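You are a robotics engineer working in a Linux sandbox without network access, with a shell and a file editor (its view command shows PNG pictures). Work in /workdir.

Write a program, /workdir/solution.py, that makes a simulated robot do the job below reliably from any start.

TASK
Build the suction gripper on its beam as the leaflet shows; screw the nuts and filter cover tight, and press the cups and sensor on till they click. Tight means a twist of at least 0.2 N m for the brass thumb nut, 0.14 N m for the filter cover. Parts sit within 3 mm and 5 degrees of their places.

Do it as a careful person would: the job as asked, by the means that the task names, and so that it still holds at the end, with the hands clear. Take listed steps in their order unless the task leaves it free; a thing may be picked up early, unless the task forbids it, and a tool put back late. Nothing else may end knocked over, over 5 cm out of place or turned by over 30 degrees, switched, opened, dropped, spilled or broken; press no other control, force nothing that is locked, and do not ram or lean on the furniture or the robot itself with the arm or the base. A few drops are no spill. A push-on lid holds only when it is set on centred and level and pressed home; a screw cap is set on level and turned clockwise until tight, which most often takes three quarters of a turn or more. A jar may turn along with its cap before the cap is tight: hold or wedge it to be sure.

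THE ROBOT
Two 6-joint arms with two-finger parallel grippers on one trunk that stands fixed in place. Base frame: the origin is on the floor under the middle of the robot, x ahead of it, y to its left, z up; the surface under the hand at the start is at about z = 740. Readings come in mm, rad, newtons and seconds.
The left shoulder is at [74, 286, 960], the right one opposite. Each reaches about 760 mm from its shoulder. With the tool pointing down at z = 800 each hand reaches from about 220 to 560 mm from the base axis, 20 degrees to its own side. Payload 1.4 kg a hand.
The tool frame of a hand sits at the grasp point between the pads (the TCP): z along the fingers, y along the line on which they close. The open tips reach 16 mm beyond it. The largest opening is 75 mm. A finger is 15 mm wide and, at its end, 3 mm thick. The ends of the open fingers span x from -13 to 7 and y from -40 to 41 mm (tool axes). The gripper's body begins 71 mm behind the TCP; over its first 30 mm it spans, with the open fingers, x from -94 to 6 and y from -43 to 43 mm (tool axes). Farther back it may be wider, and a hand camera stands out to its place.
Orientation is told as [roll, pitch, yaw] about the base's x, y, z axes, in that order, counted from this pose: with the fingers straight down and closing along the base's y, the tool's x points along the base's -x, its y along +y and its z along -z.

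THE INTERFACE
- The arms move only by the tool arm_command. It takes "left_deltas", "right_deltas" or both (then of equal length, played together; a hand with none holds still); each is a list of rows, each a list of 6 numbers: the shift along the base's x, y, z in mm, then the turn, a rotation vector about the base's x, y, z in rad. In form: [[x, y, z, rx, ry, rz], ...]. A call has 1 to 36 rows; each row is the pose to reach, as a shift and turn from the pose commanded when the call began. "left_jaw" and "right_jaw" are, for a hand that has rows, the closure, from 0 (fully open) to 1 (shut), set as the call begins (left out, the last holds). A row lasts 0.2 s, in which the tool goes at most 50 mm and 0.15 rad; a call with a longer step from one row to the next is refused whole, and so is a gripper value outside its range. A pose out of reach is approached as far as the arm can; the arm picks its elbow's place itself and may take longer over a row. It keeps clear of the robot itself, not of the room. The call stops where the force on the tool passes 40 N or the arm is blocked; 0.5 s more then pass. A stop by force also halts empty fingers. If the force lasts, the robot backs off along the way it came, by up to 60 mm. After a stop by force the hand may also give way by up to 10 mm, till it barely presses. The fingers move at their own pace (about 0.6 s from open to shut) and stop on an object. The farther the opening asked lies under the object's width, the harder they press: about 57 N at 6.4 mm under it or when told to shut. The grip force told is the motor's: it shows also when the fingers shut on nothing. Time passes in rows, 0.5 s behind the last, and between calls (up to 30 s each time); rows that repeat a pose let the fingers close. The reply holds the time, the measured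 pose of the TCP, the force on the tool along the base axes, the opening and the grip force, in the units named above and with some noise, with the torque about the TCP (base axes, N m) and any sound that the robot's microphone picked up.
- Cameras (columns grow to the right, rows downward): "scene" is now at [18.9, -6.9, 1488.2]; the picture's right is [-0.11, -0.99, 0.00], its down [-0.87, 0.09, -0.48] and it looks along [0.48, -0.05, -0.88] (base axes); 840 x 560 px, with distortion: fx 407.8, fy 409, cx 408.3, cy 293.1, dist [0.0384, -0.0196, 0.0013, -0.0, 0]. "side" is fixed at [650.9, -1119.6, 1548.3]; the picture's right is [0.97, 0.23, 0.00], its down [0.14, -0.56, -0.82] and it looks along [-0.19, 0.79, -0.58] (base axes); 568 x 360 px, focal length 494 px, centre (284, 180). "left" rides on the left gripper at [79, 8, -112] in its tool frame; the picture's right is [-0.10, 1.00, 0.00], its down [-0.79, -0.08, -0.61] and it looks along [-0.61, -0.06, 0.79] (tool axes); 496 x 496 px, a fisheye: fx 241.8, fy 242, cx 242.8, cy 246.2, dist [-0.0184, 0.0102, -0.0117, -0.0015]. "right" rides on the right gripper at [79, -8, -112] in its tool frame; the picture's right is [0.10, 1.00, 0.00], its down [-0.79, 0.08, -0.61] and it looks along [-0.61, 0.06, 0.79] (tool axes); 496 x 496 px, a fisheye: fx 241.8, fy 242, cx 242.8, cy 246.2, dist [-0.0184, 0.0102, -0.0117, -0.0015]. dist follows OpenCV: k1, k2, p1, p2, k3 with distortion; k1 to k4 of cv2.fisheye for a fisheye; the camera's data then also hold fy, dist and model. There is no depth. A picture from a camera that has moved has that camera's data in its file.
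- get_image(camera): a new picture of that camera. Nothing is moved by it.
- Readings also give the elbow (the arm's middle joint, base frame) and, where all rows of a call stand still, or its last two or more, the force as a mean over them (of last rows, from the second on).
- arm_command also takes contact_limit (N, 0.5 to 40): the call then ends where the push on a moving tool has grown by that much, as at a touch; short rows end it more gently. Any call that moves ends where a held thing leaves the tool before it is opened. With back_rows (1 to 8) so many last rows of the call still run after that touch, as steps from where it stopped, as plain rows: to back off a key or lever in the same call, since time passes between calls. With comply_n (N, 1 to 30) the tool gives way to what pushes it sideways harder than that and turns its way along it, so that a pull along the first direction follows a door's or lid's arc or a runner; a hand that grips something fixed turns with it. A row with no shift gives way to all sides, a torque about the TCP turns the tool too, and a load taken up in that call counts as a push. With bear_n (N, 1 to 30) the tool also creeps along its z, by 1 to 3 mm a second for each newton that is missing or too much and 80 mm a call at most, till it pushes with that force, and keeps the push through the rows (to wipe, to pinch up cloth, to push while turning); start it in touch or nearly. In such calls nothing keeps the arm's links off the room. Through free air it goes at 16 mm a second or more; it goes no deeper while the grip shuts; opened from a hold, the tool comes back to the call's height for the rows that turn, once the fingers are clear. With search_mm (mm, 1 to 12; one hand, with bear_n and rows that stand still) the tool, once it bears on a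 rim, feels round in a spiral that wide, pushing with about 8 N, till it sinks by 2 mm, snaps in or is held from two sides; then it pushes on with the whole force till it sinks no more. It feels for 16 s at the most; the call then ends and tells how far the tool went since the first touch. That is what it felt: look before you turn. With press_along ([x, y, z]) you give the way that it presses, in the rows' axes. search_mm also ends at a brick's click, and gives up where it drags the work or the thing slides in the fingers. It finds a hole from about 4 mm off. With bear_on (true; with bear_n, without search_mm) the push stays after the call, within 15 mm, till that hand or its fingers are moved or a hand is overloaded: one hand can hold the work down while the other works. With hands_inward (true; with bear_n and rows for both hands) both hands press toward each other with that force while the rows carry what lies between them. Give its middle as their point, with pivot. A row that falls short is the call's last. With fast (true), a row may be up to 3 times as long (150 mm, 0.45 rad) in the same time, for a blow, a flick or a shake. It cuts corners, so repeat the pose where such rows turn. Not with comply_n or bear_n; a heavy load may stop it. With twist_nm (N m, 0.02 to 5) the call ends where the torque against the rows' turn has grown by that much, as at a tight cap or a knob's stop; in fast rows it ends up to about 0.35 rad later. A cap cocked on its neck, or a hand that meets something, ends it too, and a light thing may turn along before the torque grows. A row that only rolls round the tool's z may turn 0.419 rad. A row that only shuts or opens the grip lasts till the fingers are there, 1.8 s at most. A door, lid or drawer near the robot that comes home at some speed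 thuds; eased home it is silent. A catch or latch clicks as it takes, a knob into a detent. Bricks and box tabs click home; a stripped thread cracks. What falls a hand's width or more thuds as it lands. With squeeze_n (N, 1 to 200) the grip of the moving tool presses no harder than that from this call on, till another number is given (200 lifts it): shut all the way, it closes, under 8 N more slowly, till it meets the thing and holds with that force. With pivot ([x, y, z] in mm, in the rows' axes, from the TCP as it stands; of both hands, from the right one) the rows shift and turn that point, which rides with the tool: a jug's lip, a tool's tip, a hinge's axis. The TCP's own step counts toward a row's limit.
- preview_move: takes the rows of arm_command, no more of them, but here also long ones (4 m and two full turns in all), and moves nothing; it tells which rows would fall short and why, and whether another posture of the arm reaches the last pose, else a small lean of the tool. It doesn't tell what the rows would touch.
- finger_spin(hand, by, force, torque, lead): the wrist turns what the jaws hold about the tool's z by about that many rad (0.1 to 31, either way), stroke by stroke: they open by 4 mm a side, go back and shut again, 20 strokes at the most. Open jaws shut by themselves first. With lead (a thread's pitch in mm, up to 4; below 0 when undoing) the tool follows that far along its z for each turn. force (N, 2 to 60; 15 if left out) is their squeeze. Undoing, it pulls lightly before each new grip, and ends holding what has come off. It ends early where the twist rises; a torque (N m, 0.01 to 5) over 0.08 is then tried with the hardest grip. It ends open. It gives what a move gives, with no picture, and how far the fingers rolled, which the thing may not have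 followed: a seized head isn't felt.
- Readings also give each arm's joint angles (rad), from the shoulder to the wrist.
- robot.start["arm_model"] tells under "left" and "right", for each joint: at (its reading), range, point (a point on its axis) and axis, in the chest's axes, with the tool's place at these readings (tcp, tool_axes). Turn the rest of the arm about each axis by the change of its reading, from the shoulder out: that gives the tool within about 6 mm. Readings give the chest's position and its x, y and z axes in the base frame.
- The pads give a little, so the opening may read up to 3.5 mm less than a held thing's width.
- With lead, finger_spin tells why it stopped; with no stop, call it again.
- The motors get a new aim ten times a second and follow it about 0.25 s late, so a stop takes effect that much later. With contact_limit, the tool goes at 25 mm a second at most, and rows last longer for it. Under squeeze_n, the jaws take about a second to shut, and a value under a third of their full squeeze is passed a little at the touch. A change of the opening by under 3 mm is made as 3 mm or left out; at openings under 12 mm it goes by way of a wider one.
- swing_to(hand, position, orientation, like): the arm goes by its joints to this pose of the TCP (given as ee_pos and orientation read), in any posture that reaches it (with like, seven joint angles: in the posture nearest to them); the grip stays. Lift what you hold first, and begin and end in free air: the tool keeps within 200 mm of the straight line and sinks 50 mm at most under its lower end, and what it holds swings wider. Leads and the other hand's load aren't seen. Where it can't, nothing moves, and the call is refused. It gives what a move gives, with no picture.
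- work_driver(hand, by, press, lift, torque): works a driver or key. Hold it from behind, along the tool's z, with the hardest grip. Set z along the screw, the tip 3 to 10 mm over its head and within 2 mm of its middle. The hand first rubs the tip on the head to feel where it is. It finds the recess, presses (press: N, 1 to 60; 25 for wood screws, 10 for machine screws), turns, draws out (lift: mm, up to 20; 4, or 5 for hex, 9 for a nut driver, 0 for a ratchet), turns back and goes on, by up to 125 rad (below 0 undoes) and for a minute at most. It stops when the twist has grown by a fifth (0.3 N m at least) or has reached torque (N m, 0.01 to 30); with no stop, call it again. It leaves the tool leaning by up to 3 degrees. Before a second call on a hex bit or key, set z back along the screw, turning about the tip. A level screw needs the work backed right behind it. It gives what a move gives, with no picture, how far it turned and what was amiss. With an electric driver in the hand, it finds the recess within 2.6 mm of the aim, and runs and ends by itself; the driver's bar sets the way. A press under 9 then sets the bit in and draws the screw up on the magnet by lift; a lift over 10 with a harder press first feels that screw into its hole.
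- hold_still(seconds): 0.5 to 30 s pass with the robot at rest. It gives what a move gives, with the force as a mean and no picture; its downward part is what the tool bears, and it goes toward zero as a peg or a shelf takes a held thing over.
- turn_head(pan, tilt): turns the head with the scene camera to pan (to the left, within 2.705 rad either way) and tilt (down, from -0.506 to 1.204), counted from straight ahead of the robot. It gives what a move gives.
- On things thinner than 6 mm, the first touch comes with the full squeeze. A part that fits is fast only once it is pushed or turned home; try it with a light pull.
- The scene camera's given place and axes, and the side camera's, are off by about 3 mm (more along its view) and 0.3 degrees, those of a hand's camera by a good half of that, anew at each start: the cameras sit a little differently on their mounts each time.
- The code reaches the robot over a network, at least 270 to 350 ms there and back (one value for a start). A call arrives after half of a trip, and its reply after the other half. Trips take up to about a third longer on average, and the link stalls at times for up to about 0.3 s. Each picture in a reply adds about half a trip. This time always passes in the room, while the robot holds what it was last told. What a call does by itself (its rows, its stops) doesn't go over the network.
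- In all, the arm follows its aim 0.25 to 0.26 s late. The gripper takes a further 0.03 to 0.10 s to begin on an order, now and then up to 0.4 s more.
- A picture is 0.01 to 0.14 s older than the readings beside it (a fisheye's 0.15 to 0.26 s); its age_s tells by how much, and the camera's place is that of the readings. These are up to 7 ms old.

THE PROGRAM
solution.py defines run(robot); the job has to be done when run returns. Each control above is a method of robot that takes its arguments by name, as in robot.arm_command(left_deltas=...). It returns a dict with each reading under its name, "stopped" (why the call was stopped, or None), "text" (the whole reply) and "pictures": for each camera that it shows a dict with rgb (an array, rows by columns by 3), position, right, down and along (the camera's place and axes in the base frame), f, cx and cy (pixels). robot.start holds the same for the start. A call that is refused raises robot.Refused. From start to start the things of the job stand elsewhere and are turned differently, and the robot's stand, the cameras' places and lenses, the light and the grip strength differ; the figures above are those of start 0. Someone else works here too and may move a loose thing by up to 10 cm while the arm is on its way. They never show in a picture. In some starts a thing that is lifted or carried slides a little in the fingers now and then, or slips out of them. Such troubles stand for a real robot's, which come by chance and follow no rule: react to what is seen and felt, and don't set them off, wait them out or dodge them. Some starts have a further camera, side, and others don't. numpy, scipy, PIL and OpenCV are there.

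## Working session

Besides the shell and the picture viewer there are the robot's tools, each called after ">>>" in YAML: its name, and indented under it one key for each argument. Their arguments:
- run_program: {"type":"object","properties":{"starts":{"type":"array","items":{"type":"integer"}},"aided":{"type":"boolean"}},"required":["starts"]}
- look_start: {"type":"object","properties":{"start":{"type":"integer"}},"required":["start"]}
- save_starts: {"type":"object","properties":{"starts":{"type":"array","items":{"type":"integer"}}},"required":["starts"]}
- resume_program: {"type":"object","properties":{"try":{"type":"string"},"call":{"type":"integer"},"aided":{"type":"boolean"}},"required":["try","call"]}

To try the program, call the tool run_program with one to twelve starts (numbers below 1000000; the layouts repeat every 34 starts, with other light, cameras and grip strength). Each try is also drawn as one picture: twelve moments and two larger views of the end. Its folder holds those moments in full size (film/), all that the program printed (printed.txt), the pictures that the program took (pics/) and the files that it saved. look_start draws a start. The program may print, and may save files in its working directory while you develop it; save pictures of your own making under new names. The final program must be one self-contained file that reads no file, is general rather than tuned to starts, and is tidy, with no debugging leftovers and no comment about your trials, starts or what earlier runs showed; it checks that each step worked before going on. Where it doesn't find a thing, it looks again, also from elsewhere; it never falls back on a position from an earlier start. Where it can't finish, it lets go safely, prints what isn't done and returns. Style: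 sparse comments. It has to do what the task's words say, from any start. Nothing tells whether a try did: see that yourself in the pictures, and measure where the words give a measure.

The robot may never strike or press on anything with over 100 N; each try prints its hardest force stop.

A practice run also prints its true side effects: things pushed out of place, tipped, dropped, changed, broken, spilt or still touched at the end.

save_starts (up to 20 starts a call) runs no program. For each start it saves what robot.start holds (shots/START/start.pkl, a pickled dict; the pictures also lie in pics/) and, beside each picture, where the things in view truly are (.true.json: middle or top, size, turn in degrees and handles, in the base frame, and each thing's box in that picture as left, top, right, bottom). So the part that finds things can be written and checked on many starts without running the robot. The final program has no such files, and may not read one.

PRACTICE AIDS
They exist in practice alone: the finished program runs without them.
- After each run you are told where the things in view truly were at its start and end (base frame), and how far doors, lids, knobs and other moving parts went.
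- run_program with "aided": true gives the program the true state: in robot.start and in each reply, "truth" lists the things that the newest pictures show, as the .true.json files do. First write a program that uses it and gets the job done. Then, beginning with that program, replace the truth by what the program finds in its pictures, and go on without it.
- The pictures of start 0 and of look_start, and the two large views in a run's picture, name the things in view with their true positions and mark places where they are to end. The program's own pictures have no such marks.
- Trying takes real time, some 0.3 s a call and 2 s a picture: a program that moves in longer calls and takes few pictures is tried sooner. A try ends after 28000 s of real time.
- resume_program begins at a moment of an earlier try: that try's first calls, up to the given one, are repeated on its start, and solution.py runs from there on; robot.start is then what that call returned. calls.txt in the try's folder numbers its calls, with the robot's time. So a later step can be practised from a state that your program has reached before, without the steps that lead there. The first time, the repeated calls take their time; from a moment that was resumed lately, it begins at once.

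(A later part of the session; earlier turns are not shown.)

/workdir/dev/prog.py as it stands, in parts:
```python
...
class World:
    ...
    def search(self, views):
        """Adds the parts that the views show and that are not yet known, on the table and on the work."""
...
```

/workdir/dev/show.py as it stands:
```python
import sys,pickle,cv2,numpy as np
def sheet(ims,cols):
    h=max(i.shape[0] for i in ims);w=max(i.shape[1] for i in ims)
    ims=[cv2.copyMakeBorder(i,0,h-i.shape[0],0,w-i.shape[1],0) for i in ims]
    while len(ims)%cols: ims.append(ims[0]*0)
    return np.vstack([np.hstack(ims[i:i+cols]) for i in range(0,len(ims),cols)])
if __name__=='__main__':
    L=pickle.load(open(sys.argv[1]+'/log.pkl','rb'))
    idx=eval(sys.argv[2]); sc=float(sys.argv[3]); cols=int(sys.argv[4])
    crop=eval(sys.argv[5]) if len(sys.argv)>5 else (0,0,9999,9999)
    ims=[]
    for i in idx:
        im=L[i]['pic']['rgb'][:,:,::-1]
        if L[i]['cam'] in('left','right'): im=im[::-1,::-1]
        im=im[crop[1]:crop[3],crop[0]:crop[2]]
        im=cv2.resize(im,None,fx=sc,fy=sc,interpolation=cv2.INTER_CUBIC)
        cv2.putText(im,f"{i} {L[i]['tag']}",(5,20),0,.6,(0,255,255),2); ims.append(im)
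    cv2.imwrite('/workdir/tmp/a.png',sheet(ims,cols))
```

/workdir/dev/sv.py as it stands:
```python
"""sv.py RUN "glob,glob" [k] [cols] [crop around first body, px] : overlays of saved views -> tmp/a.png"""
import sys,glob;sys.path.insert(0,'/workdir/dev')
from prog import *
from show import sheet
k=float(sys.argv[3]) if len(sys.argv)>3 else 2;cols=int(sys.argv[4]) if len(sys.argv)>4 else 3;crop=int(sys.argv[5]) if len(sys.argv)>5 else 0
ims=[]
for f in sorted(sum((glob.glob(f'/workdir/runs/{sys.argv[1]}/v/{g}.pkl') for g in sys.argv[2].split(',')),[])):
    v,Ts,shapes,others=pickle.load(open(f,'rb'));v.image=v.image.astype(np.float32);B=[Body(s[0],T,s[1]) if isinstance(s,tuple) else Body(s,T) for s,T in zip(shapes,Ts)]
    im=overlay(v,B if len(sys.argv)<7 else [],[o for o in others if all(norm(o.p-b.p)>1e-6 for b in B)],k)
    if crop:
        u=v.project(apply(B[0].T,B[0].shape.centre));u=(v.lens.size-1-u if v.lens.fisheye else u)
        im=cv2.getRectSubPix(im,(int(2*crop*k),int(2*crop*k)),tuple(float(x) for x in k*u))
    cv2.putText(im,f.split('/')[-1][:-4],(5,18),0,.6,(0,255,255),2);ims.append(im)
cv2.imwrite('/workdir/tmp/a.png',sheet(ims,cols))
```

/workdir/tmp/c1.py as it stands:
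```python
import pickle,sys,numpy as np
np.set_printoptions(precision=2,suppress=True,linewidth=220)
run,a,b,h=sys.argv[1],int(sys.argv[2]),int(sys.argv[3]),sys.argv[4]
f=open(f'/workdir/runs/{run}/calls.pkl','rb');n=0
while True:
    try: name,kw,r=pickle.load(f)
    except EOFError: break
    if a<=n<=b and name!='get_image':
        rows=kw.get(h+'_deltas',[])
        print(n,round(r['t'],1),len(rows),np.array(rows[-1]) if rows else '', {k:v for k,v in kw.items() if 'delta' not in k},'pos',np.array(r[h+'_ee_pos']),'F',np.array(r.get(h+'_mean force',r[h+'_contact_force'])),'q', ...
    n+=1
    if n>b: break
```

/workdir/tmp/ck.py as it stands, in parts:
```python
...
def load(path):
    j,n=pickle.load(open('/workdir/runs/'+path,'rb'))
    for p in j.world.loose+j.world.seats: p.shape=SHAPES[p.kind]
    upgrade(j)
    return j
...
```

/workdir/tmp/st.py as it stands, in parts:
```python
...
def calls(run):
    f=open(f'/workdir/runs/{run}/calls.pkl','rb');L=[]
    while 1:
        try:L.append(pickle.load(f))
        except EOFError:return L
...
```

```bash
cd /workdir; cat > tmp/ci.py <<'EOF'
import glob,sys,re,collections
rows=[]
for f in sorted(glob.glob(f'/workdir/runs/{sys.argv[1]}/log.txt')):
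    cur=None
    for l in open(f):
        m=re.search(r'=====\s+\S+ cup .* (left|right) .*-> SEAT \[\s*(\S+)\s+(\S+?)\] \((\S+),(\S+)\)',l)
        if '=====' in l or ' press ' in l or 'TROUBLE' in l:
            if cur:
                cur['out']='ok' if ' press ' in l else l.split('TROUBLE')[-1].strip()[:50] if 'TROUBLE' in l else '?'
                cur['calls']=int(l.split()[0])-cur['n'];rows.append(cur);cur=None
        if m: cur=dict(run=f.split('/')[-2],n=int(l.split()[0]),arm=m[1],x=float(m[2]),head=int(m[4]),lean=int(m[5]),taps=0)
        if cur and ' hover ' in l: cur['taps']+=1
by=collections.defaultdict(list)
for r in rows: by[r['lean']].append(r)
for k in sorted(by):
    R=by[k];print(k,len(R),'taps',[r['taps'] for r in R])
for r in rows:
    if r['out']!='ok': print(*r.values())
EOF
python3 tmp/ci.py "0[45][08]_*"
```

```text
10 1 taps [9]
15 10 taps [0, 1, 2, 1, 1, 1, 1, 1, 1, 1]
20 73 taps [4, 1, 4, 1, 1, 1, 1, 2, 1, 0, 1, 3, 2, 1, 1, 1, 1, 1, 1, 4, 2, 1, 2, 1, 2, 1, 1, 1, 0, 2, 1, 1, 2, 1, 2, 1, 2, 1, 1, 1, 1, 10, 1, 2, 1, 1, 1, 1, 1, 1, 3, 1, 1, 1, 1, 1, 0, 1, 2, 1, 1, 3, 1, 1, 1, 1, 1, 2, 0, 3, 1, 1, 1]
25 21 taps [0, 2, 0, 1, 3, 1, 3, 0, 1, 1, 3, 1, 1, 2, 1, 1, 1, 1, 1, 1, 1]
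30 20 taps [2, 1, 1, 1, 4, 2, 1, 2, 1, 2, 1, 3, 2, 1, 1, 1, 2, 1, 2, 2]
35 16 taps [0, 4, 1, 1, 2, 1, 6, 1, 4, 2, 0, 14, 5, 2, 6, 2]
40 27 taps [1, 1, 1, 1, 1, 4, 2, 2, 0, 1, 7, 1, 1, 2, 14, 1, 1, 1, 1, 6, 1, 0, 3, 1, 1, 1, 1]
45 10 taps [2, 1, 2, 2, 5, 1, 1, 1, 5, 5]
50 10 taps [9, 4, 1, 4, 2, 0, 6, 0, 1, 14]
55 7 taps [5, 3, 0, 2, 1, 3, 1]
048_start35 1261 left 536.0 -22 25 0 Moved('the cup is not in the fingers') 16
048_start38 702 right 594.0 15 25 0 Moved('the cup has shifted in the fingers') 30
048_start38 903 right 594.0 22 35 0 Moved('a part nearby has been moved') 5
048_start38 1040 right 481.0 30 20 4 Moved('the cup is not in the fingers') 80
048_start52 834 right 645.0 15 40 4 Moved('the cup has turned in the fingers') 69
048_start52 1044 left 644.0 -15 40 2 Moved('the cup has turned in the fingers') 50
048_start52 1105 left 645.0 -15 40 0 Moved('the cup has shifted in the fingers') 17
048_start52 1439 left 532.0 -22 20 0 Moved('the cup is not in the fingers') 26
048_start54 773 right 499.0 22 20 2 Moved('the cup has slid off its pin') 53
048_start54 967 right 386.0 30 20 1 Moved('the cup has turned in the fingers') 27
048_start54 1125 right 386.0 38 15 0 Moved('a part nearby has been moved') 5
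048_start67 1237 right 387.0 38 15 1 Moved('the cup has slid off its pin') 26
048_start67 1276 right 387.0 22 20 0 Moved('the cup is not in the fingers') 16
048_start78 1062 right 396.0 45 20 1 Moved('the cup has slid off its pin') 36
048_start78 1274 right 396.0 52 25 0 Trouble('the right arm fell short') 3
050_start41 860 right 604.0 22 40 14 Trouble('the cup does not find its pin') 226
050_start41 1141 left 604.0 -38 55 5 Moved('the cup has turned in the fingers') 65
050_start41 1342 left 491.0 -22 20 10 Moved('the cup has turned in the fingers') 119
050_start41 1513 right 491.0 30 20 2 Moved('the cup is not in the fingers') 49
050_start42 946 right 649.0 38 55 0 Moved('a part nearby has been moved') 6
050_start48 1108 right 594.0 30 45 1 Moved('the cup has turned in the fingers') 24
050_start48 1144 left 594.0 -30 40 6 Moved('the cup has slid off its pin') 94
050_start48 1250 left 595.0 -30 40 1 Moved('the cup has turned in the fingers') 25
050_start48 1288 left 595.0 -30 40 0 Moved('the cup has turned in the fingers') 14
050_start48 1381 left 482.0 -22 20 0 Moved('the cup is not where it was') 2
050_start55 1066 right 598.0 30 50 0 Moved('the cup is not in the fingers') 29
050_start59 694 left 603.0 -15 35 0 Trouble('the hand does not get to the cup') 25
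050_start59 721 left 603.0 -15 35 14 Trouble('the cup does not find its pin') 177
050_start62 946 right 652.0 22 50 0 Moved('no room for the fingers at the cup') 5
050_start63 1067 right 446.0 45 35 6 Moved('the cup has turned in the fingers') 117
050_start63 1198 left 446.0 -22 20 0 Moved('the cup is not where it was') 3
050_start65 764 right 548.0 38 50 14 Trouble('the cup does not find its pin') 302
```

```bash
cd /workdir; f(){ awk -v a=$2 -v b=$3 '$1>=a && $1<=b' runs/050_start$1/log.txt | grep -E "closed|TAP|touched|=====" | sed -E 's/ +/ /g' | cut -c1-170; }; f 41 860 1128; f 59 721 898; f 65 764 1066
```

```text
 860 2028.5 ===== 1.9 cup at [ 468. -411.] tilt 0 right h((0, 0, 13), None, 0) o39 pick(-15,40) -> SEAT [604. -64.] (22,40)
 881 2074.2 closed 18.2 3.8 [([464.0, -415.0, 751.0], 0, 170.0, [740.0, 763.0])]
 901 2102.5 TAP [0.18 0. ] [-0.02 0.87] [0.36 1.17 8.68] 8.83 [0.96 0.58] [([599.0, -68.0, 833.0], 1, -153.0, [822.0, 845.0])]
 901 2102.5 touched [0.58 0.91]
 917 2121.9 TAP [0.12 0. ] [0.52 0.29] [1.21 0.23 8.82] 9.32 [1.85 1.25] [([600.0, -69.0, 833.0], 2, -153.0, [821.0, 845.0])]
 917 2121.9 touched [1.11 0.36]
 937 2146.6 TAP [ 0. -0.12] [-0.09 -0.08] [ 0.05 -0.08 8.16] 8.18 [3.44 1.69] [([599.0, -70.0, 833.0], 3, -153.0, [821.0, 845.0])]
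 937 2146.6 touched [ 0.07 -0.06]
 957 2174.2 TAP [-0.62 0. ] [-0.91 -0.53] [-0.64 -0.66 9.11] 8.89 [ 0.22 -0.57] [([598.0, -71.0, 833.0], 1, -153.0, [822.0, 845.0])]
 959 2176.4 TAP [-0.62 0. ] [-0.91 -0.53] [-0.59 -0.81 9.38] 9.18 [ 0.32 -0.62] [([598.0, -71.0, 833.0], 2, -153.0, [822.0, 845.0])]
 959 2176.4 touched [-0.35 -0.44]
 967 2185.7 TAP [-0.62 0.25] [-0.47 0.23] [-0.47 0.1 7.84] 7.68 [ 0.78 -1.54] [([598.0, -71.0, 833.0], 3, -154.0, [821.0, 845.0])]
 967 2185.7 touched [-0.46 0.23]
 982 2203.2 TAP [ 1.25 -0.25] [ 1.36 -0.13] [1.49 0.02 8.44] 8.94 [ 1.33 -1.49] [([599.0, -70.0, 832.0], 4, -156.0, [820.0, 845.0])]
 982 2203.2 touched [ 1.55 -0.1 ]
 998 2222.2 TAP [-1.38 0. ] [-1.44 0.23] [-1. 0.34 8.32] 7.98 [ 2.74 -2.14] [([597.0, -71.0, 833.0], 5, -156.0, [821.0, 846.0])]
 998 2222.2 touched [-1.28 0.25]
1012 2240.3 TAP [ 0.88 -0.38] [ 0.71 -0.32] [ 1.26 -0.5 9.02] 9.44 [ 2.58 -1.78] [([599.0, -71.0, 833.0], 4, -156.0, [821.0, 845.0])]
1014 2242.6 TAP [ 0.88 -0.38] [ 0.71 -0.32] [ 1.36 -0.57 9.16] 9.62 [ 2.66 -1.8 ] [([599.0, -71.0, 833.0], 4, -156.0, [821.0, 845.0])]
1014 2242.6 touched [ 1.1 -0.25]
1034 2268.8 TAP [-1.5 -0.25] [-1.35 -0.55] [-1.26 -0.5 7.95] 7.59 [0.66 0.85] [([597.0, -72.0, 833.0], 0, -155.0, [822.0, 845.0])]
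1034 2268.8 touched [-1.31 -0.54]
1047 2284.3 TAP [0.12 0.38] [-0. 0.24] [0.55 0.21 8.6 ] 8.75 [0.37 0.16] [([598.0, -70.0, 833.0], 1, -156.0, [821.0, 844.0])]
1047 2284.3 touched [0.18 0.29]
1055 2294.6 TAP [ 0.75 -0.62] [ 0.22 -0.67] [ 0.29 -0.46 8.84] 8.93 [0.75 0.99] [([598.0, -71.0, 833.0], 0, -155.0, [822.0, 845.0])]
1055 2294.6 touched [ 0.45 -0.6 ]
1066 2308.3 TAP [2.38 0.12] [2.18 0.14] [2.42 0.19 8.08] 8.74 [0.66 0.66] [([599.0, -70.0, 833.0], 0, -156.0, [821.0, 844.0])]
1066 2308.3 touched [2.23 0.16]
1077 2323.4 TAP [-1.88 0. ] [-1.89 -0.1 ] [-1.64 -0.17 8.84] 8.41 [-0.03 -0.62] [([596.0, -72.0, 833.0], 2, -157.0, [821.0, 845.0])]
1077 2323.4 touched [-1.69 -0.05]
1084 2332.1 TAP [-1. 0.75] [-0.84 0.7 ] [-0.91 0.93 8.36] 8.13 [-0.49 -1.32] [([596.0, -71.0, 833.0], 2, -158.0, [821.0, 845.0])]
1084 2332.1 touched [-0.74 0.72]
1089 2339.7 ===== unload 4.4 cup at [602. -65.] tilt 1 right h((0, 0, 13), None, 0) o37 pick(21,50) -> [ 518. -402.] (-15,50)
1100 2359.2 ===== 2.9 cup at [463. 93.] tilt 0 left h((0, 0, 13), None, 0) o39 pick(7,40) -> SEAT [604. 28.] (-30,40)
1112 2390.5 closed 20.7 0.8 [([460.0, 87.0, 752.0], 0, 82.0, [740.0, 763.0])]
1124 2408.2 TAP [0.1 0. ] [-0.01 0.17] [-1.52 0.24 1.92] 1.26 [ 1.29 -0.19] [([599.0, 23.0, 827.0], 1, 44.0, [815.0, 838.0])]
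 721 1811.9 ===== 1.2 cup at [453. -51.] tilt 0 left h((0, 0, 13), None, 0) o39 pick(-38,35) -> SEAT [603. 126.] (-15,35)
 748 1867.5 closed 18.1 3.1 [([451.0, -59.0, 751.0], 0, 34.0, [740.0, 763.0])]
 760 1884.6 TAP [0.2 0. ] [ 0.18 -0.22] [ 0.58 -0.26 8.91] 9.21 [ 0.2 -0.29] [([601.0, 116.0, 833.0], 1, 58.0, [822.0, 845.0])]
 760 1884.6 touched [ 1.59 -0.23]
 774 1903.0 TAP [0. 0.] [ 0.23 -0.07] [ 0.49 -0.22 7.63] 7.89 [ 0.89 -0.33] [([599.0, 116.0, 832.0], 2, 58.0, [821.0, 844.0])]
 774 1903.0 touched [ 0.05 -0.07]
 784 1915.5 TAP [0.12 0.25] [0.56 0.21] [ 0.82 -0.24 8.16] 8.58 [ 1.69 -0.39] [([600.0, 116.0, 833.0], 3, 58.0, [821.0, 845.0])]
 784 1915.5 touched [0.73 0.19]
 805 1943.0 TAP [-0.75 0. ] [-0.7 0.36] [-0.22 0.3 8.6 ] 8.48 [ 2.88 -0.33] [([599.0, 117.0, 833.0], 3, 58.0, [821.0, 845.0])]
 805 1943.0 touched [-0.33 0.31]
 813 1953.6 TAP [-0.88 -0.25] [-0.94 -0.39] [-0.73 -0.36 8.35] 7.97 [3.17 0.17] [([598.0, 116.0, 833.0], 4, 58.0, [821.0, 846.0])]
 813 1953.6 touched [-0.73 -0.41]
 823 1966.7 TAP [-1.38 0.12] [-1.37 -0.12] [-1.35 -0.11 8.3 ] 7.59 [3.61 0.06] [([598.0, 117.0, 833.0], 4, 58.0, [821.0, 846.0])]
 823 1966.7 touched [-1.2 -0.15]
 833 1981.5 TAP [ 0.62 -0.5 ] [ 0.53 -0.49] [ 0.66 -0.47 7.28] 7.59 [ 0.34 -0.58] [([599.0, 116.0, 832.0], 1, 56.0, [821.0, 844.0])]
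 833 1981.5 touched [ 0.38 -0.46]
 840 1990.5 TAP [1.5 0.38] [1.78 0.47] [2.13 0.38 8.12] 9.08 [ 0. -1.28] [([601.0, 116.0, 833.0], 1, 55.0, [822.0, 845.0])]
 840 1990.5 touched [1.85 0.45]
 848 2001.2 TAP [-1.25 0.38] [-1.49 0.25] [-1.4 0.38 8.07] 7.43 [ 1.16 -1.1 ] [([597.0, 117.0, 833.0], 2, 55.0, [822.0, 845.0])]
 848 2001.2 touched [-1.43 0.23]
 860 2018.2 TAP [0.38 0.62] [0.65 0.62] [0.87 0.65 7.56] 7.86 [0.3 0.86] [([599.0, 118.0, 833.0], 3, 58.0, [821.0, 845.0])]
 860 2018.2 touched [0.33 0.64]
 869 2030.2 TAP [ 1.75 -0.25] [ 1.95 -0.29] [ 1.62 -0.18 6.59] 7.13 [0.38 1.75] [([600.0, 117.0, 832.0], 5, 59.0, [820.0, 844.0])]
 869 2030.2 touched [ 0.82 -0.22]
 878 2042.1 TAP [ 2.5 -0.12] [ 2.11 -0.25] [ 2.56 -0.26 7.99] 8.82 [0.57 2.06] [([602.0, 116.0, 833.0], 5, 59.0, [821.0, 846.0])]
 878 2042.1 touched [ 2.23 -0.26]
 884 2050.1 TAP [-1.12 0.62] [-1.71 0.83] [-1.88 0.76 8.29] 7.65 [2.4 1.57] [([598.0, 118.0, 834.0], 6, 59.0, [821.0, 846.0])]
 884 2050.1 touched [-1.42 0.81]
 894 2062.6 TAP [-2.25 -0.25] [-2.56 -0.27] [-2.1 -0.58 8.73] 8.02 [4.59 1.45] [([597.0, 117.0, 834.0], 6, 57.0, [821.0, 846.0])]
 894 2062.6 touched [-2.08 -0.32]
 764 1896.8 ===== 4.1 cup at [ 710. -246.] tilt 0 right h((0, 0, 13), None, 0) o39 pick(30,50) -> SEAT [548. 29.] (38,50)
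 773 1916.0 closed 20.4 1.9 [([713.0, -251.0, 751.0], 0, 109.0, [740.0, 763.0])]
 791 1945.7 TAP [0.22 0. ] [-1.27 0.06] [-2.12 -0.34 8.25] 7.64 [ 1.8 -0.95] [([555.0, 30.0, 833.0], 5, 117.0, [821.0, 845.0])]
 791 1945.7 touched [-0.53 0.12]
 797 1954.3 TAP [0.62 0. ] [0.48 0.02] [ 2.49 0.11 10.52] 11.12 [-2.36 -1.25] [([557.0, 32.0, 832.0], 9, 116.0, [819.0, 845.0])]
 799 1956.9 TAP [0.62 0. ] [0.48 0.02] [2.78 0.21 9.26] 9.93 [ 4.08 -1.38] [([557.0, 32.0, 831.0], 13, 115.0, [818.0, 845.0])]
 799 1956.9 touched [3.33 0.14]
 808 1970.6 TAP [0.62 0. ] [0.07 0.02] [-1.69 0.47 6.41] 6.15 [ 4.96 -1.59] [([552.0, 28.0, 829.0], 23, 109.0, [814.0, 845.0])]
 810 1973.2 TAP [0.62 0. ] [0.07 0.02] [-1.94 0.39 6.35] 6.05 [ 5.95 -1.66] [([552.0, 28.0, 829.0], 23, 109.0, [814.0, 845.0])]
 837 2014.1 TAP [-1.25 -0.25] [-1.15 -0.97] [ 0.41 -0.86 14.1 ] 14.12 [ 1.77 -0.67] [([553.0, 29.0, 840.0], 16, 110.0, [825.0, 855.0])]
 839 2016.5 TAP [-1.25 -0.25] [-1.15 -0.97] [ 0.22 -0.85 14.2 ] 14.21 [ 1.75 -0.66] [([553.0, 29.0, 840.0], 16, 110.0, [825.0, 855.0])]
 847 2028.5 TAP [-1.38 -0.12] [-1.34 -0.13] [-0.36 -1.31 13.68] 13.66 [ 2.16 -1.12] [([553.0, 28.0, 839.0], 17, 110.0, [824.0, 854.0])]
 849 2031.0 TAP [-1.38 -0.12] [-1.34 -0.13] [-0.58 -2.06 12.86] 12.83 [ 2.29 -1.14] [([553.0, 28.0, 839.0], 17, 110.0, [824.0, 854.0])]
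 862 2049.7 TAP [-1.25 0.5 ] [-1.31 0.42] [-0.58 -0.55 16.52] 16.5 [ 0.85 -2.15] [([554.0, 29.0, 842.0], 16, 110.0, [827.0, 856.0])]
 864 2053.9 TAP [-1.25 0.5 ] [-1.31 0.42] [-0.73 -0.53 16.47] 16.45 [ 0.74 -2.16] [([554.0, 29.0, 841.0], 16, 110.0, [827.0, 856.0])]
 887 2084.0 TAP [-0.62 -0.38] [-2.79 1.32] [-0.64 1.12 17.56] 17.54 [ 0.04 -2.8 ] [([554.0, 30.0, 843.0], 16, 111.0, [828.0, 857.0])]
 889 2086.5 TAP [-0.62 -0.38] [-2.79 1.32] [-0.81 1.15 17.52] 17.5 [ 0.05 -2.8 ] [([554.0, 30.0, 843.0], 16, 111.0, [828.0, 857.0])]
 912 2119.0 TAP [-0.62 -0.38] [-2.03 0.62] [ 0.11 3.19 17.57] 17.57 [-0.04 0.53] [([554.0, 34.0, 843.0], 16, 110.0, [828.0, 857.0])]
 914 2121.5 TAP [-0.62 -0.38] [-2.03 0.62] [ 0.02 3.53 17.62] 17.62 [-0.01 0.54] [([554.0, 34.0, 843.0], 16, 110.0, [828.0, 857.0])]
 937 2154.4 TAP [-0.62 -0.38] [-1.82 0.5 ] [ 0.74 0.34 18.9 ] 18.92 [-0.3 -0.6] [([557.0, 31.0, 844.0], 15, 109.0, [830.0, 859.0])]
 939 2156.8 TAP [-0.62 -0.38] [-1.82 0.5 ] [ 0.7 0.18 19.05] 19.06 [-0.3 -0.64] [([558.0, 30.0, 844.0], 15, 109.0, [830.0, 859.0])]
 962 2186.9 TAP [-0.62 -0.38] [-1.85 0.03] [ 0.89 -0.21 20.16] 20.18 [-0.68 -3.3 ] [([558.0, 30.0, 845.0], 15, 109.0, [831.0, 859.0])]
 964 2189.3 TAP [-0.62 -0.38] [-1.85 0.03] [ 0.82 -0.28 20.15] 20.16 [-0.73 -3.32] [([559.0, 30.0, 845.0], 15, 109.0, [831.0, 859.0])]
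 988 2221.6 TAP [-0.5 -0.5] [-2.09 1.58] [ 0.33 1.87 17.45] 17.46 [-0.11 -1.21] [([557.0, 33.0, 843.0], 16, 110.0, [828.0, 857.0])]
 990 2224.1 TAP [-0.5 -0.5] [-2.09 1.58] [ 0.43 2.02 17.67] 17.69 [-0.18 -1.2 ] [([557.0, 33.0, 843.0], 16, 110.0, [828.0, 857.0])]
1013 2260.9 TAP [-0.5 -0.5] [-1.72 2.11] [ 0.62 2.08 17.71] 17.73 [-0.48 -0.83] [([557.0, 33.0, 843.0], 16, 110.0, [828.0, 857.0])]
1015 2263.4 TAP [-0.5 -0.5] [-1.72 2.11] [ 0.68 2.68 17.82] 17.84 [-0.52 -0.82] [([557.0, 33.0, 843.0], 16, 110.0, [828.0, 857.0])]
1038 2296.8 TAP [-0.5 -0.5] [-1.22 -0.22] [ 1.17 -0.95 17. ] 17.05 [-0.6 0.25] [([559.0, 32.0, 842.0], 16, 110.0, [827.0, 857.0])]
1040 2299.2 TAP [-0.5 -0.5] [-1.22 -0.22] [ 1.29 -0.92 17.25] 17.3 [-0.78 0.23] [([559.0, 32.0, 842.0], 16, 110.0, [827.0, 857.0])]
1063 2329.6 TAP [ 0.12 -0.38] [-0.48 -1.46] [ 1.85 -1.69 18.11] 18.16 [-1.79 -1.8 ] [([560.0, 31.0, 843.0], 16, 109.0, [828.0, 857.0])]
1065 2332.0 TAP [ 0.12 -0.38] [-0.48 -1.46] [ 1.79 -1.76 18.1 ] 18.16 [-1.89 -1.82] [([560.0, 31.0, 843.0], 16, 109.0, [828.0, 857.0])]
```

```bash
cd /workdir; cat > tmp/cr.py <<'EOF'
import glob,sys,pickle,collections,numpy as np
for d in sorted(glob.glob(f'/workdir/runs/{sys.argv[1]}')):
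    f=open(d+'/calls.pkl','rb');n=-1;out=collections.defaultdict(list);prev={};seq=None
    while True:
        try: name,kw,r=pickle.load(f)
        except Exception: break
        n+=1
        for h in('left','right'):
            j=kw.get(h+'_jaw')
            if j is not None and abs(75*(1-j)-20.5)<0.01: out[h].append('%.1f'%r[h+'_opening']+('' if prev[h]>38 else '(%.0f)'%prev[h]))
            if j is not None and abs(75*(1-j)-19.5)<0.01: out[h].append('!%.1f'%r[h+'_opening'])
            if h+'_opening' in r: prev[h]=r[h+'_opening']
    print(d.split('/')[-1])
    for h in out: print('  ',h,*out[h])
EOF
python3 tmp/cr.py "050_*"
```

```text
050_start41
   right 20.5 20.5 18.8(38) 19.0(36) 19.0(38) 19.0(34) 18.8(38) 18.8(37) 18.8(35) !18.2 20.7(38) 21.5(38) 20.9(36) 20.9(38) 20.9(34) 20.9(38) 20.9(37) 20.9(35) !18.2 20.7(38) 19.0 20.1(38) 20.5 20.5
   left 20.5 20.5(20) 20.7 18.8(38) 21.7(36) 20.7(38) 20.1(38) 20.5 20.1 20.3(37)
050_start42
   left 21.6 20.6(36) 18.8(38) 18.8(19) 19.2(36) 20.4(38) 18.8 19.0(38) 20.4 20.4(20) 20.4 20.6(38)
   right 20.6 19.2 20.4(37) 20.8(38) 21.0(36) 21.0(38) 21.6(34) 20.8(38) 20.6
050_start43
   right 20.1 20.1(20) 20.5 20.9(20) 19.4(37) 20.5 19.0 20.1(37) 20.5 19.0 19.0(38) 18.6 20.9(36) 20.1
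   left 20.1 20.5(37) 20.5 20.5 20.1
050_start46
   right 20.3 20.3 20.3(20) 20.5 18.9 19.1(37) 20.2(38) 20.2(20) 20.3 20.7
   left 20.5 20.5(37) 20.5 20.3
050_start48
   right 20.4 19.0 18.9(37) 18.9 18.7(35) 20.8 20.4 20.4(20) 20.7 19.0 20.4(38) 20.4(20) 19.1 20.4 20.7
   left 19.1(38) 20.4(35) 20.4(20) 18.7(38) 20.5(36) 20.4 19.0 20.4(38) 20.4(20) 20.6 20.6(21) 19.8(38) 19.8(20) 19.2 20.5(37) 20.5(20) 20.8 19.1(37) 20.4
050_start50
   left 20.5 20.1 20.5 20.7(38) 21.7 20.7(37) 20.9 20.9(37) 20.9 20.9(35) 20.9 20.9(38) 20.9(36) !18.2 20.3 20.7 21.1 21.1(37) 21.1 21.1(35) 21.1 21.1(38) 21.1(36) !18.1 21.7 20.7(37) 20.9 20.9(37) 20.9 20.9(35) 20.9 21.1(38) 21.1(36) !18.1 20.3 20.3 20.9 20.3(37) 20.3 20.5 20.9 20.9(37) 20.9 20.9(35) 20.9 20.9(38) 20.9(36) !18.2 20.5 20.9 20.9(37) 20.9 20.9(35) 20.9 20.9(38) 20.9(36) !18.1 20.5 20.5 20.9 20.9(37) 20.9 20.9(35) 20.9 20.9(38) 20.9(36) !18.1 20.5 20.7 20.9 21.1(37) 21.5 20.7(35) 20.9 20.9(37) 20.9 20.9(35) 20.9 20.9(38) 20.9(36) !18.2
   right 20.3(38) 20.1 19.2 20.3(36) 18.6(38) 20.1(36) 20.9(38) 20.9(36) 20.9(38) 20.9(34) 20.9(38) 20.9(37) 20.9(35) !18.2
050_start55
   right 20.8 19.1(37) 20.5 20.5 20.5(38) 20.5 20.5(20)
   left 19.1 20.5(37) 20.5 20.5 20.5 20.5(20)
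050_start59
   right 20.4 20.4(20) 20.2 19.1 20.4(36) 20.4(20) 19.5 20.8(36) 20.8 21.0(35) 21.6 20.8(38) 21.6 20.8(38) 20.4 19.1 20.4(38) 20.4 20.4
   left 18.7 21.0(38) 21.0 21.0(36) 21.0 21.0 21.0(37) !18.1 20.6 18.9 20.4(36) 20.4(20)
050_start62
   right 20.4 19.0 19.0(19) 20.4(37) 21.6(38) 20.8(36) 21.6(38) 20.6(34) 20.4 18.8(38) 18.8(36) 21.6(38) 20.6(34) 20.6 20.4
   left 19.2(38) 20.4(36) 20.4(20) 20.4
050_start63
   right 20.2 20.6 20.6(21) 20.2 20.2(20) 20.4 20.6 20.6 20.7 20.6 21.1 21.4(37) 20.7 19.0 20.2 20.2(20) 20.2 20.2(20)
   left 19.4 20.6(37) 19.2(38) 20.4(36) 20.4(20) 20.6
050_start65
   right 20.4 20.4 20.4 20.4 18.8 19.0(38) 20.4 20.6 20.4 20.6
   left 20.6(37) 20.4 20.4(20)
050_start66
   left 20.5
```

```bash
cd /workdir; python3 tmp/c1.py 050_start65 806 864 right | cut -c1-200; python3 dev/sv.py 050_start65 "0791*,0799*,0808*,0837*,0862*,0937*" 1.3 3
```

```text
807 1970.6 4 [ -7.3   -4.66 -33.22  -0.03   0.05  -0.  ] {} pos [545.1  26.1 834.1] F [-2.3 -0.6  3.2] q [0.572, 0.785, 1.569, -0.119, 1.501, 0.007] None
809 1973.2 4 [-0.5   0.37 -2.95 -0.    0.    0.  ] {} pos [545.   26.3 833.7] F [-1.3 -1.6  4.1] q [0.572, 0.785, 1.569, -0.12, 1.501, 0.007] None
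811 1976.1 5 [ 9.98  6.41 54.27  0.05 -0.08 -0.  ] {} pos [545.8  26.2 836.8] F [ 3.4  0.9 -2.3] q [0.571, 0.78, 1.569, -0.119, 1.501, 0.007] None
812 1977.8 4 [ 0.19 -0.58 -0.2  -0.    0.   -0.  ] {} pos [546.2  26.5 839.7] F [ 2.3  1.4 -1.4] q [0.571, 0.775, 1.569, -0.119, 1.501, 0.007] None
813 1979.5 4 [ 0.    0.   -0.03 -0.    0.   -0.  ] {} pos [546.5  26.6 840.9] F [ 3.   2.  -1.8] q [0.571, 0.773, 1.569, -0.119, 1.501, 0.007] None
814 1980.7 2 [ -3.32  -2.13 -21.21  -0.02   0.03  -0.  ] {} pos [546.7  26.3 840.1] F [ 0.4  0.2 -0.2] q [0.571, 0.775, 1.569, -0.119, 1.501, 0.007] None
815 1983.5 10 [ 0.74 -2.73  2.92  0.04 -0.1   0.03] {} pos [546.5  25.9 844.4] F [ 0.7 -0.3  0. ] q [0.567, 0.745, 1.686, -0.307, 1.48, -0.031] None
816 1985.0 3 [-1.08  1.87  0.46  0.   -0.    0.  ] {'fast': True} pos [545.7  26.9 844.1] F [-1.3  0.4  1.9] q [0.571, 0.745, 1.686, -0.307, 1.482, -0.04] None
817 1986.5 3 [ 0.02  0.02 -0.01 -0.01 -0.    0.01] {'fast': True} pos [545.7  26.7 844.1] F [-1.  -0.9  2.2] q [0.571, 0.745, 1.686, -0.307, 1.48, -0.044] None
818 1987.9 3 [ 0.07 -0.09 -0.   -0.   -0.    0.  ] {'fast': True} pos [545.9  26.6 844. ] F [-1.6 -0.8  1.9] q [0.569, 0.745, 1.686, -0.307, 1.48, -0.045] None
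819 1989.4 3 [ 0.16 -0.23 -0.   -0.   -0.    0.  ] {'fast': True} pos [545.8  26.8 844. ] F [-2.1 -0.5  2.7] q [0.571, 0.745, 1.686, -0.307, 1.48, -0.047] None
821 1991.8 3 [-0.08  0.13 -0.   -0.   -0.    0.  ] {'fast': True} pos [547.4  25.2 844.1] F [-1.3  0.3  3.2] q [0.572, 0.745, 1.684, -0.309, 1.501, -0.044] None
822 1993.2 3 [ 2.36 -2.46  0.4  -0.01 -0.01 -0.02] {'fast': True} pos [547.8  24.7 844.4] F [1.2 0.  2.4] q [0.571, 0.745, 1.684, -0.309, 1.503, -0.044] None
823 1994.7 3 [ 0.1  -0.15 -0.   -0.   -0.   -0.  ] {'fast': True} pos [547.8  24.7 844.2] F [-1.6 -1.   3.6] q [0.571, 0.745, 1.684, -0.309, 1.503, -0.042] None
824 1996.1 3 [-0.05  0.07  0.    0.    0.   -0.  ] {'fast': True} pos [547.9  24.5 844.2] F [0.1 0.4 4.3] q [0.571, 0.747, 1.684, -0.309, 1.503, -0.04] None
826 1998.4 3 [-0.25 -0.05 -1.14  0.    0.   -0.  ] {'fast': True} pos [547.4  25.4 844. ] F [0.2 0.6 4. ] q [0.572, 0.747, 1.684, -0.307, 1.504, -0.037] None
827 1999.9 3 [-0.18  0.14 -0.08  0.    0.   -0.  ] {'fast': True} pos [548.7  23.7 844. ] F [-0.3  1.   4.8] q [0.567, 0.747, 1.684, -0.309, 1.503, -0.033] None
828 2001.3 3 [ 0.25 -0.29  0.08  0.    0.   -0.  ] {'fast': True} pos [548.9  23.6 844.1] F [-0.5  0.4  3.8] q [0.567, 0.747, 1.684, -0.307, 1.503, -0.03] None
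829 2002.8 3 [-0.13  0.07 -0.07  0.    0.   -0.  ] {'fast': True} pos [548.5  24.2 844.1] F [-1.1 -1.1  4.3] q [0.569, 0.747, 1.682, -0.307, 1.504, -0.03] None
831 2005.5 5 [-1.2  -0.2  -3.63  0.03 -0.01  0.01] {} pos [546.   23.7 841.7] F [-1.6  0.1  6.8] q [0.565, 0.745, 1.696, -0.321, 1.487, -0.017] None
832 2007.0 3 [-1.07  0.24  2.16 -0.01  0.02 -0.01] {'fast': True} pos [546.2  24.  842.4] F [-2.   0.   5.2] q [0.565, 0.745, 1.696, -0.319, 1.487, -0.023] None
833 2008.5 3 [-0.12 -0.38 -0.38 -0.01 -0.    0.  ] {'fast': True} pos [546.6  24.1 843.2] F [-1.5 -0.3  3.7] q [0.565, 0.744, 1.696, -0.321, 1.489, -0.026] None
834 2009.9 3 [ 0.49  0.08  0.93 -0.   -0.    0.  ] {'fast': True} pos [547.1  24.2 844.2] F [-0.1  0.5  4.3] q [0.565, 0.744, 1.696, -0.323, 1.487, -0.028] None
836 2014.1 4 [ -6.23  -3.95 -32.67  -0.03   0.05   0.  ] {} pos [547.1  24.7 842.9] F [-2.8 -1.2  6.1] q [0.567, 0.745, 1.695, -0.325, 1.489, -0.028] None
838 2016.5 4 [ 1.35  1.83  6.35  0.01 -0.01  0.  ] {} pos [547.2  24.9 843.3] F [-1.9 -1.5  7.1] q [0.567, 0.745, 1.695, -0.325, 1.489, -0.028] None
840 2018.6 2 [ 5.15  3.26 26.87  0.03 -0.04  0.  ] {} pos [547.2  25.1 844.9] F [-0.9 -1.2  4.9] q [0.567, 0.744, 1.695, -0.323, 1.489, -0.028] None
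841 2020.0 3 [-0.17 -0.11  0.2  -0.    0.    0.  ] {'fast': True} pos [547.5  24.7 844.7] F [-1.4 -0.8  4.4] q [0.565, 0.744, 1.695, -0.323, 1.487, -0.021] None
842 2021.4 3 [-0.1   0.1   0.01  0.    0.   -0.  ] {'fast': True} pos [547.6  24.4 844.7] F [-1.3  0.1  4.7] q [0.565, 0.744, 1.693, -0.323, 1.487, -0.019] None
843 2022.9 3 [ 0.05  0.14  0.16  0.    0.   -0.  ] {'fast': True} pos [546.5  24.7 843.6] F [0.9 1.1 2.9] q [0.565, 0.745, 1.693, -0.319, 1.489, -0.016] None
844 2024.3 3 [-0.68 -0.36 -1.3  -0.    0.01 -0.  ] {'fast': True} pos [546.3  25.  843.4] F [-0.1  0.1  4.9] q [0.567, 0.745, 1.693, -0.319, 1.489, -0.014] None
846 2028.5 4 [ -6.92  -4.   -33.9   -0.03   0.05  -0.  ] {} pos [546.4  25.  842. ] F [-2.2 -1.7  7.1] q [0.567, 0.747, 1.693, -0.319, 1.489, -0.016] None
848 2031.0 4 [ 1.61  0.91  7.05  0.01 -0.01  0.  ] {} pos [546.5  25.  842.3] F [-3.9 -3.3  6.7] q [0.567, 0.747, 1.693, -0.319, 1.489, -0.016] None
850 2033.1 2 [ 4.99  3.16 25.71  0.02 -0.04 -0.  ] {} pos [547.   24.6 844.2] F [-0.2 -0.8  4. ] q [0.565, 0.745, 1.693, -0.319, 1.489, -0.014] None
851 2034.6 3 [ 0.79 -0.78  1.14  0.   -0.   -0.  ] {'fast': True} pos [547.   24.8 844.4] F [0.3 0.2 4. ] q [0.564, 0.745, 1.691, -0.319, 1.48, -0.017] None
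852 2036.1 3 [-0.7   1.15  0.23  0.    0.    0.01] {'fast': True} pos [546.5  25.7 844.3] F [-0.8 -0.7  4.3] q [0.564, 0.745, 1.691, -0.319, 1.475, -0.019] None
853 2037.5 3 [-0.49  0.65  0.04  0.    0.    0.  ] {'fast': True} pos [547.2  24.8 844.3] F [-1.7 -1.   4.7] q [0.56, 0.745, 1.691, -0.319, 1.473, -0.005] None
854 2039.1 3 [-0.15  0.15  0.03  0.01  0.01 -0.01] {'fast': True} pos [546.5  25.7 844.7] F [ 0.2 -0.1  4.3] q [0.56, 0.745, 1.691, -0.319, 1.461, -0.007] None
856 2041.3 3 [-1.2   1.57  0.11  0.    0.    0.01] {'fast': True} pos [546.5  26.8 845.4] F [ 0.  -0.3  4.2] q [0.56, 0.745, 1.691, -0.321, 1.461, -0.002] None
857 2042.8 3 [ 0.14  0.35  0.38  0.    0.   -0.  ] {'fast': True} pos [546.9  26.7 845.9] F [ 0.8 -0.5  3.9] q [0.56, 0.744, 1.691, -0.323, 1.461, 0.0] None
858 2044.3 3 [ 0.32  0.3   0.94  0.   -0.   -0.  ] {'fast': True} pos [546.9  26.9 846.2] F [ 0.  -0.9  4.2] q [0.56, 0.744, 1.691, -0.325, 1.461, 0.0] None
859 2045.7 3 [ 0.27  0.17  0.37  0.   -0.   -0.  ] {'fast': True} pos [546.9  26.7 845.9] F [-1.5 -0.4  4.8] q [0.56, 0.745, 1.691, -0.323, 1.461, 0.002] None
861 2049.7 4 [ -6.78  -4.16 -34.09  -0.03   0.05  -0.  ] {} pos [547.   26.3 844.7] F [-3.2 -3.1  6.9] q [0.559, 0.747, 1.689, -0.325, 1.461, 0.002] None
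863 2053.9 4 [ 2.6   0.95  7.7   0.01 -0.01 -0.  ] {} pos [547.3  26.3 845.1] F [-2.5 -2.1  8.5] q [0.559, 0.747, 1.689, -0.323, 1.461, 0.002] None
```

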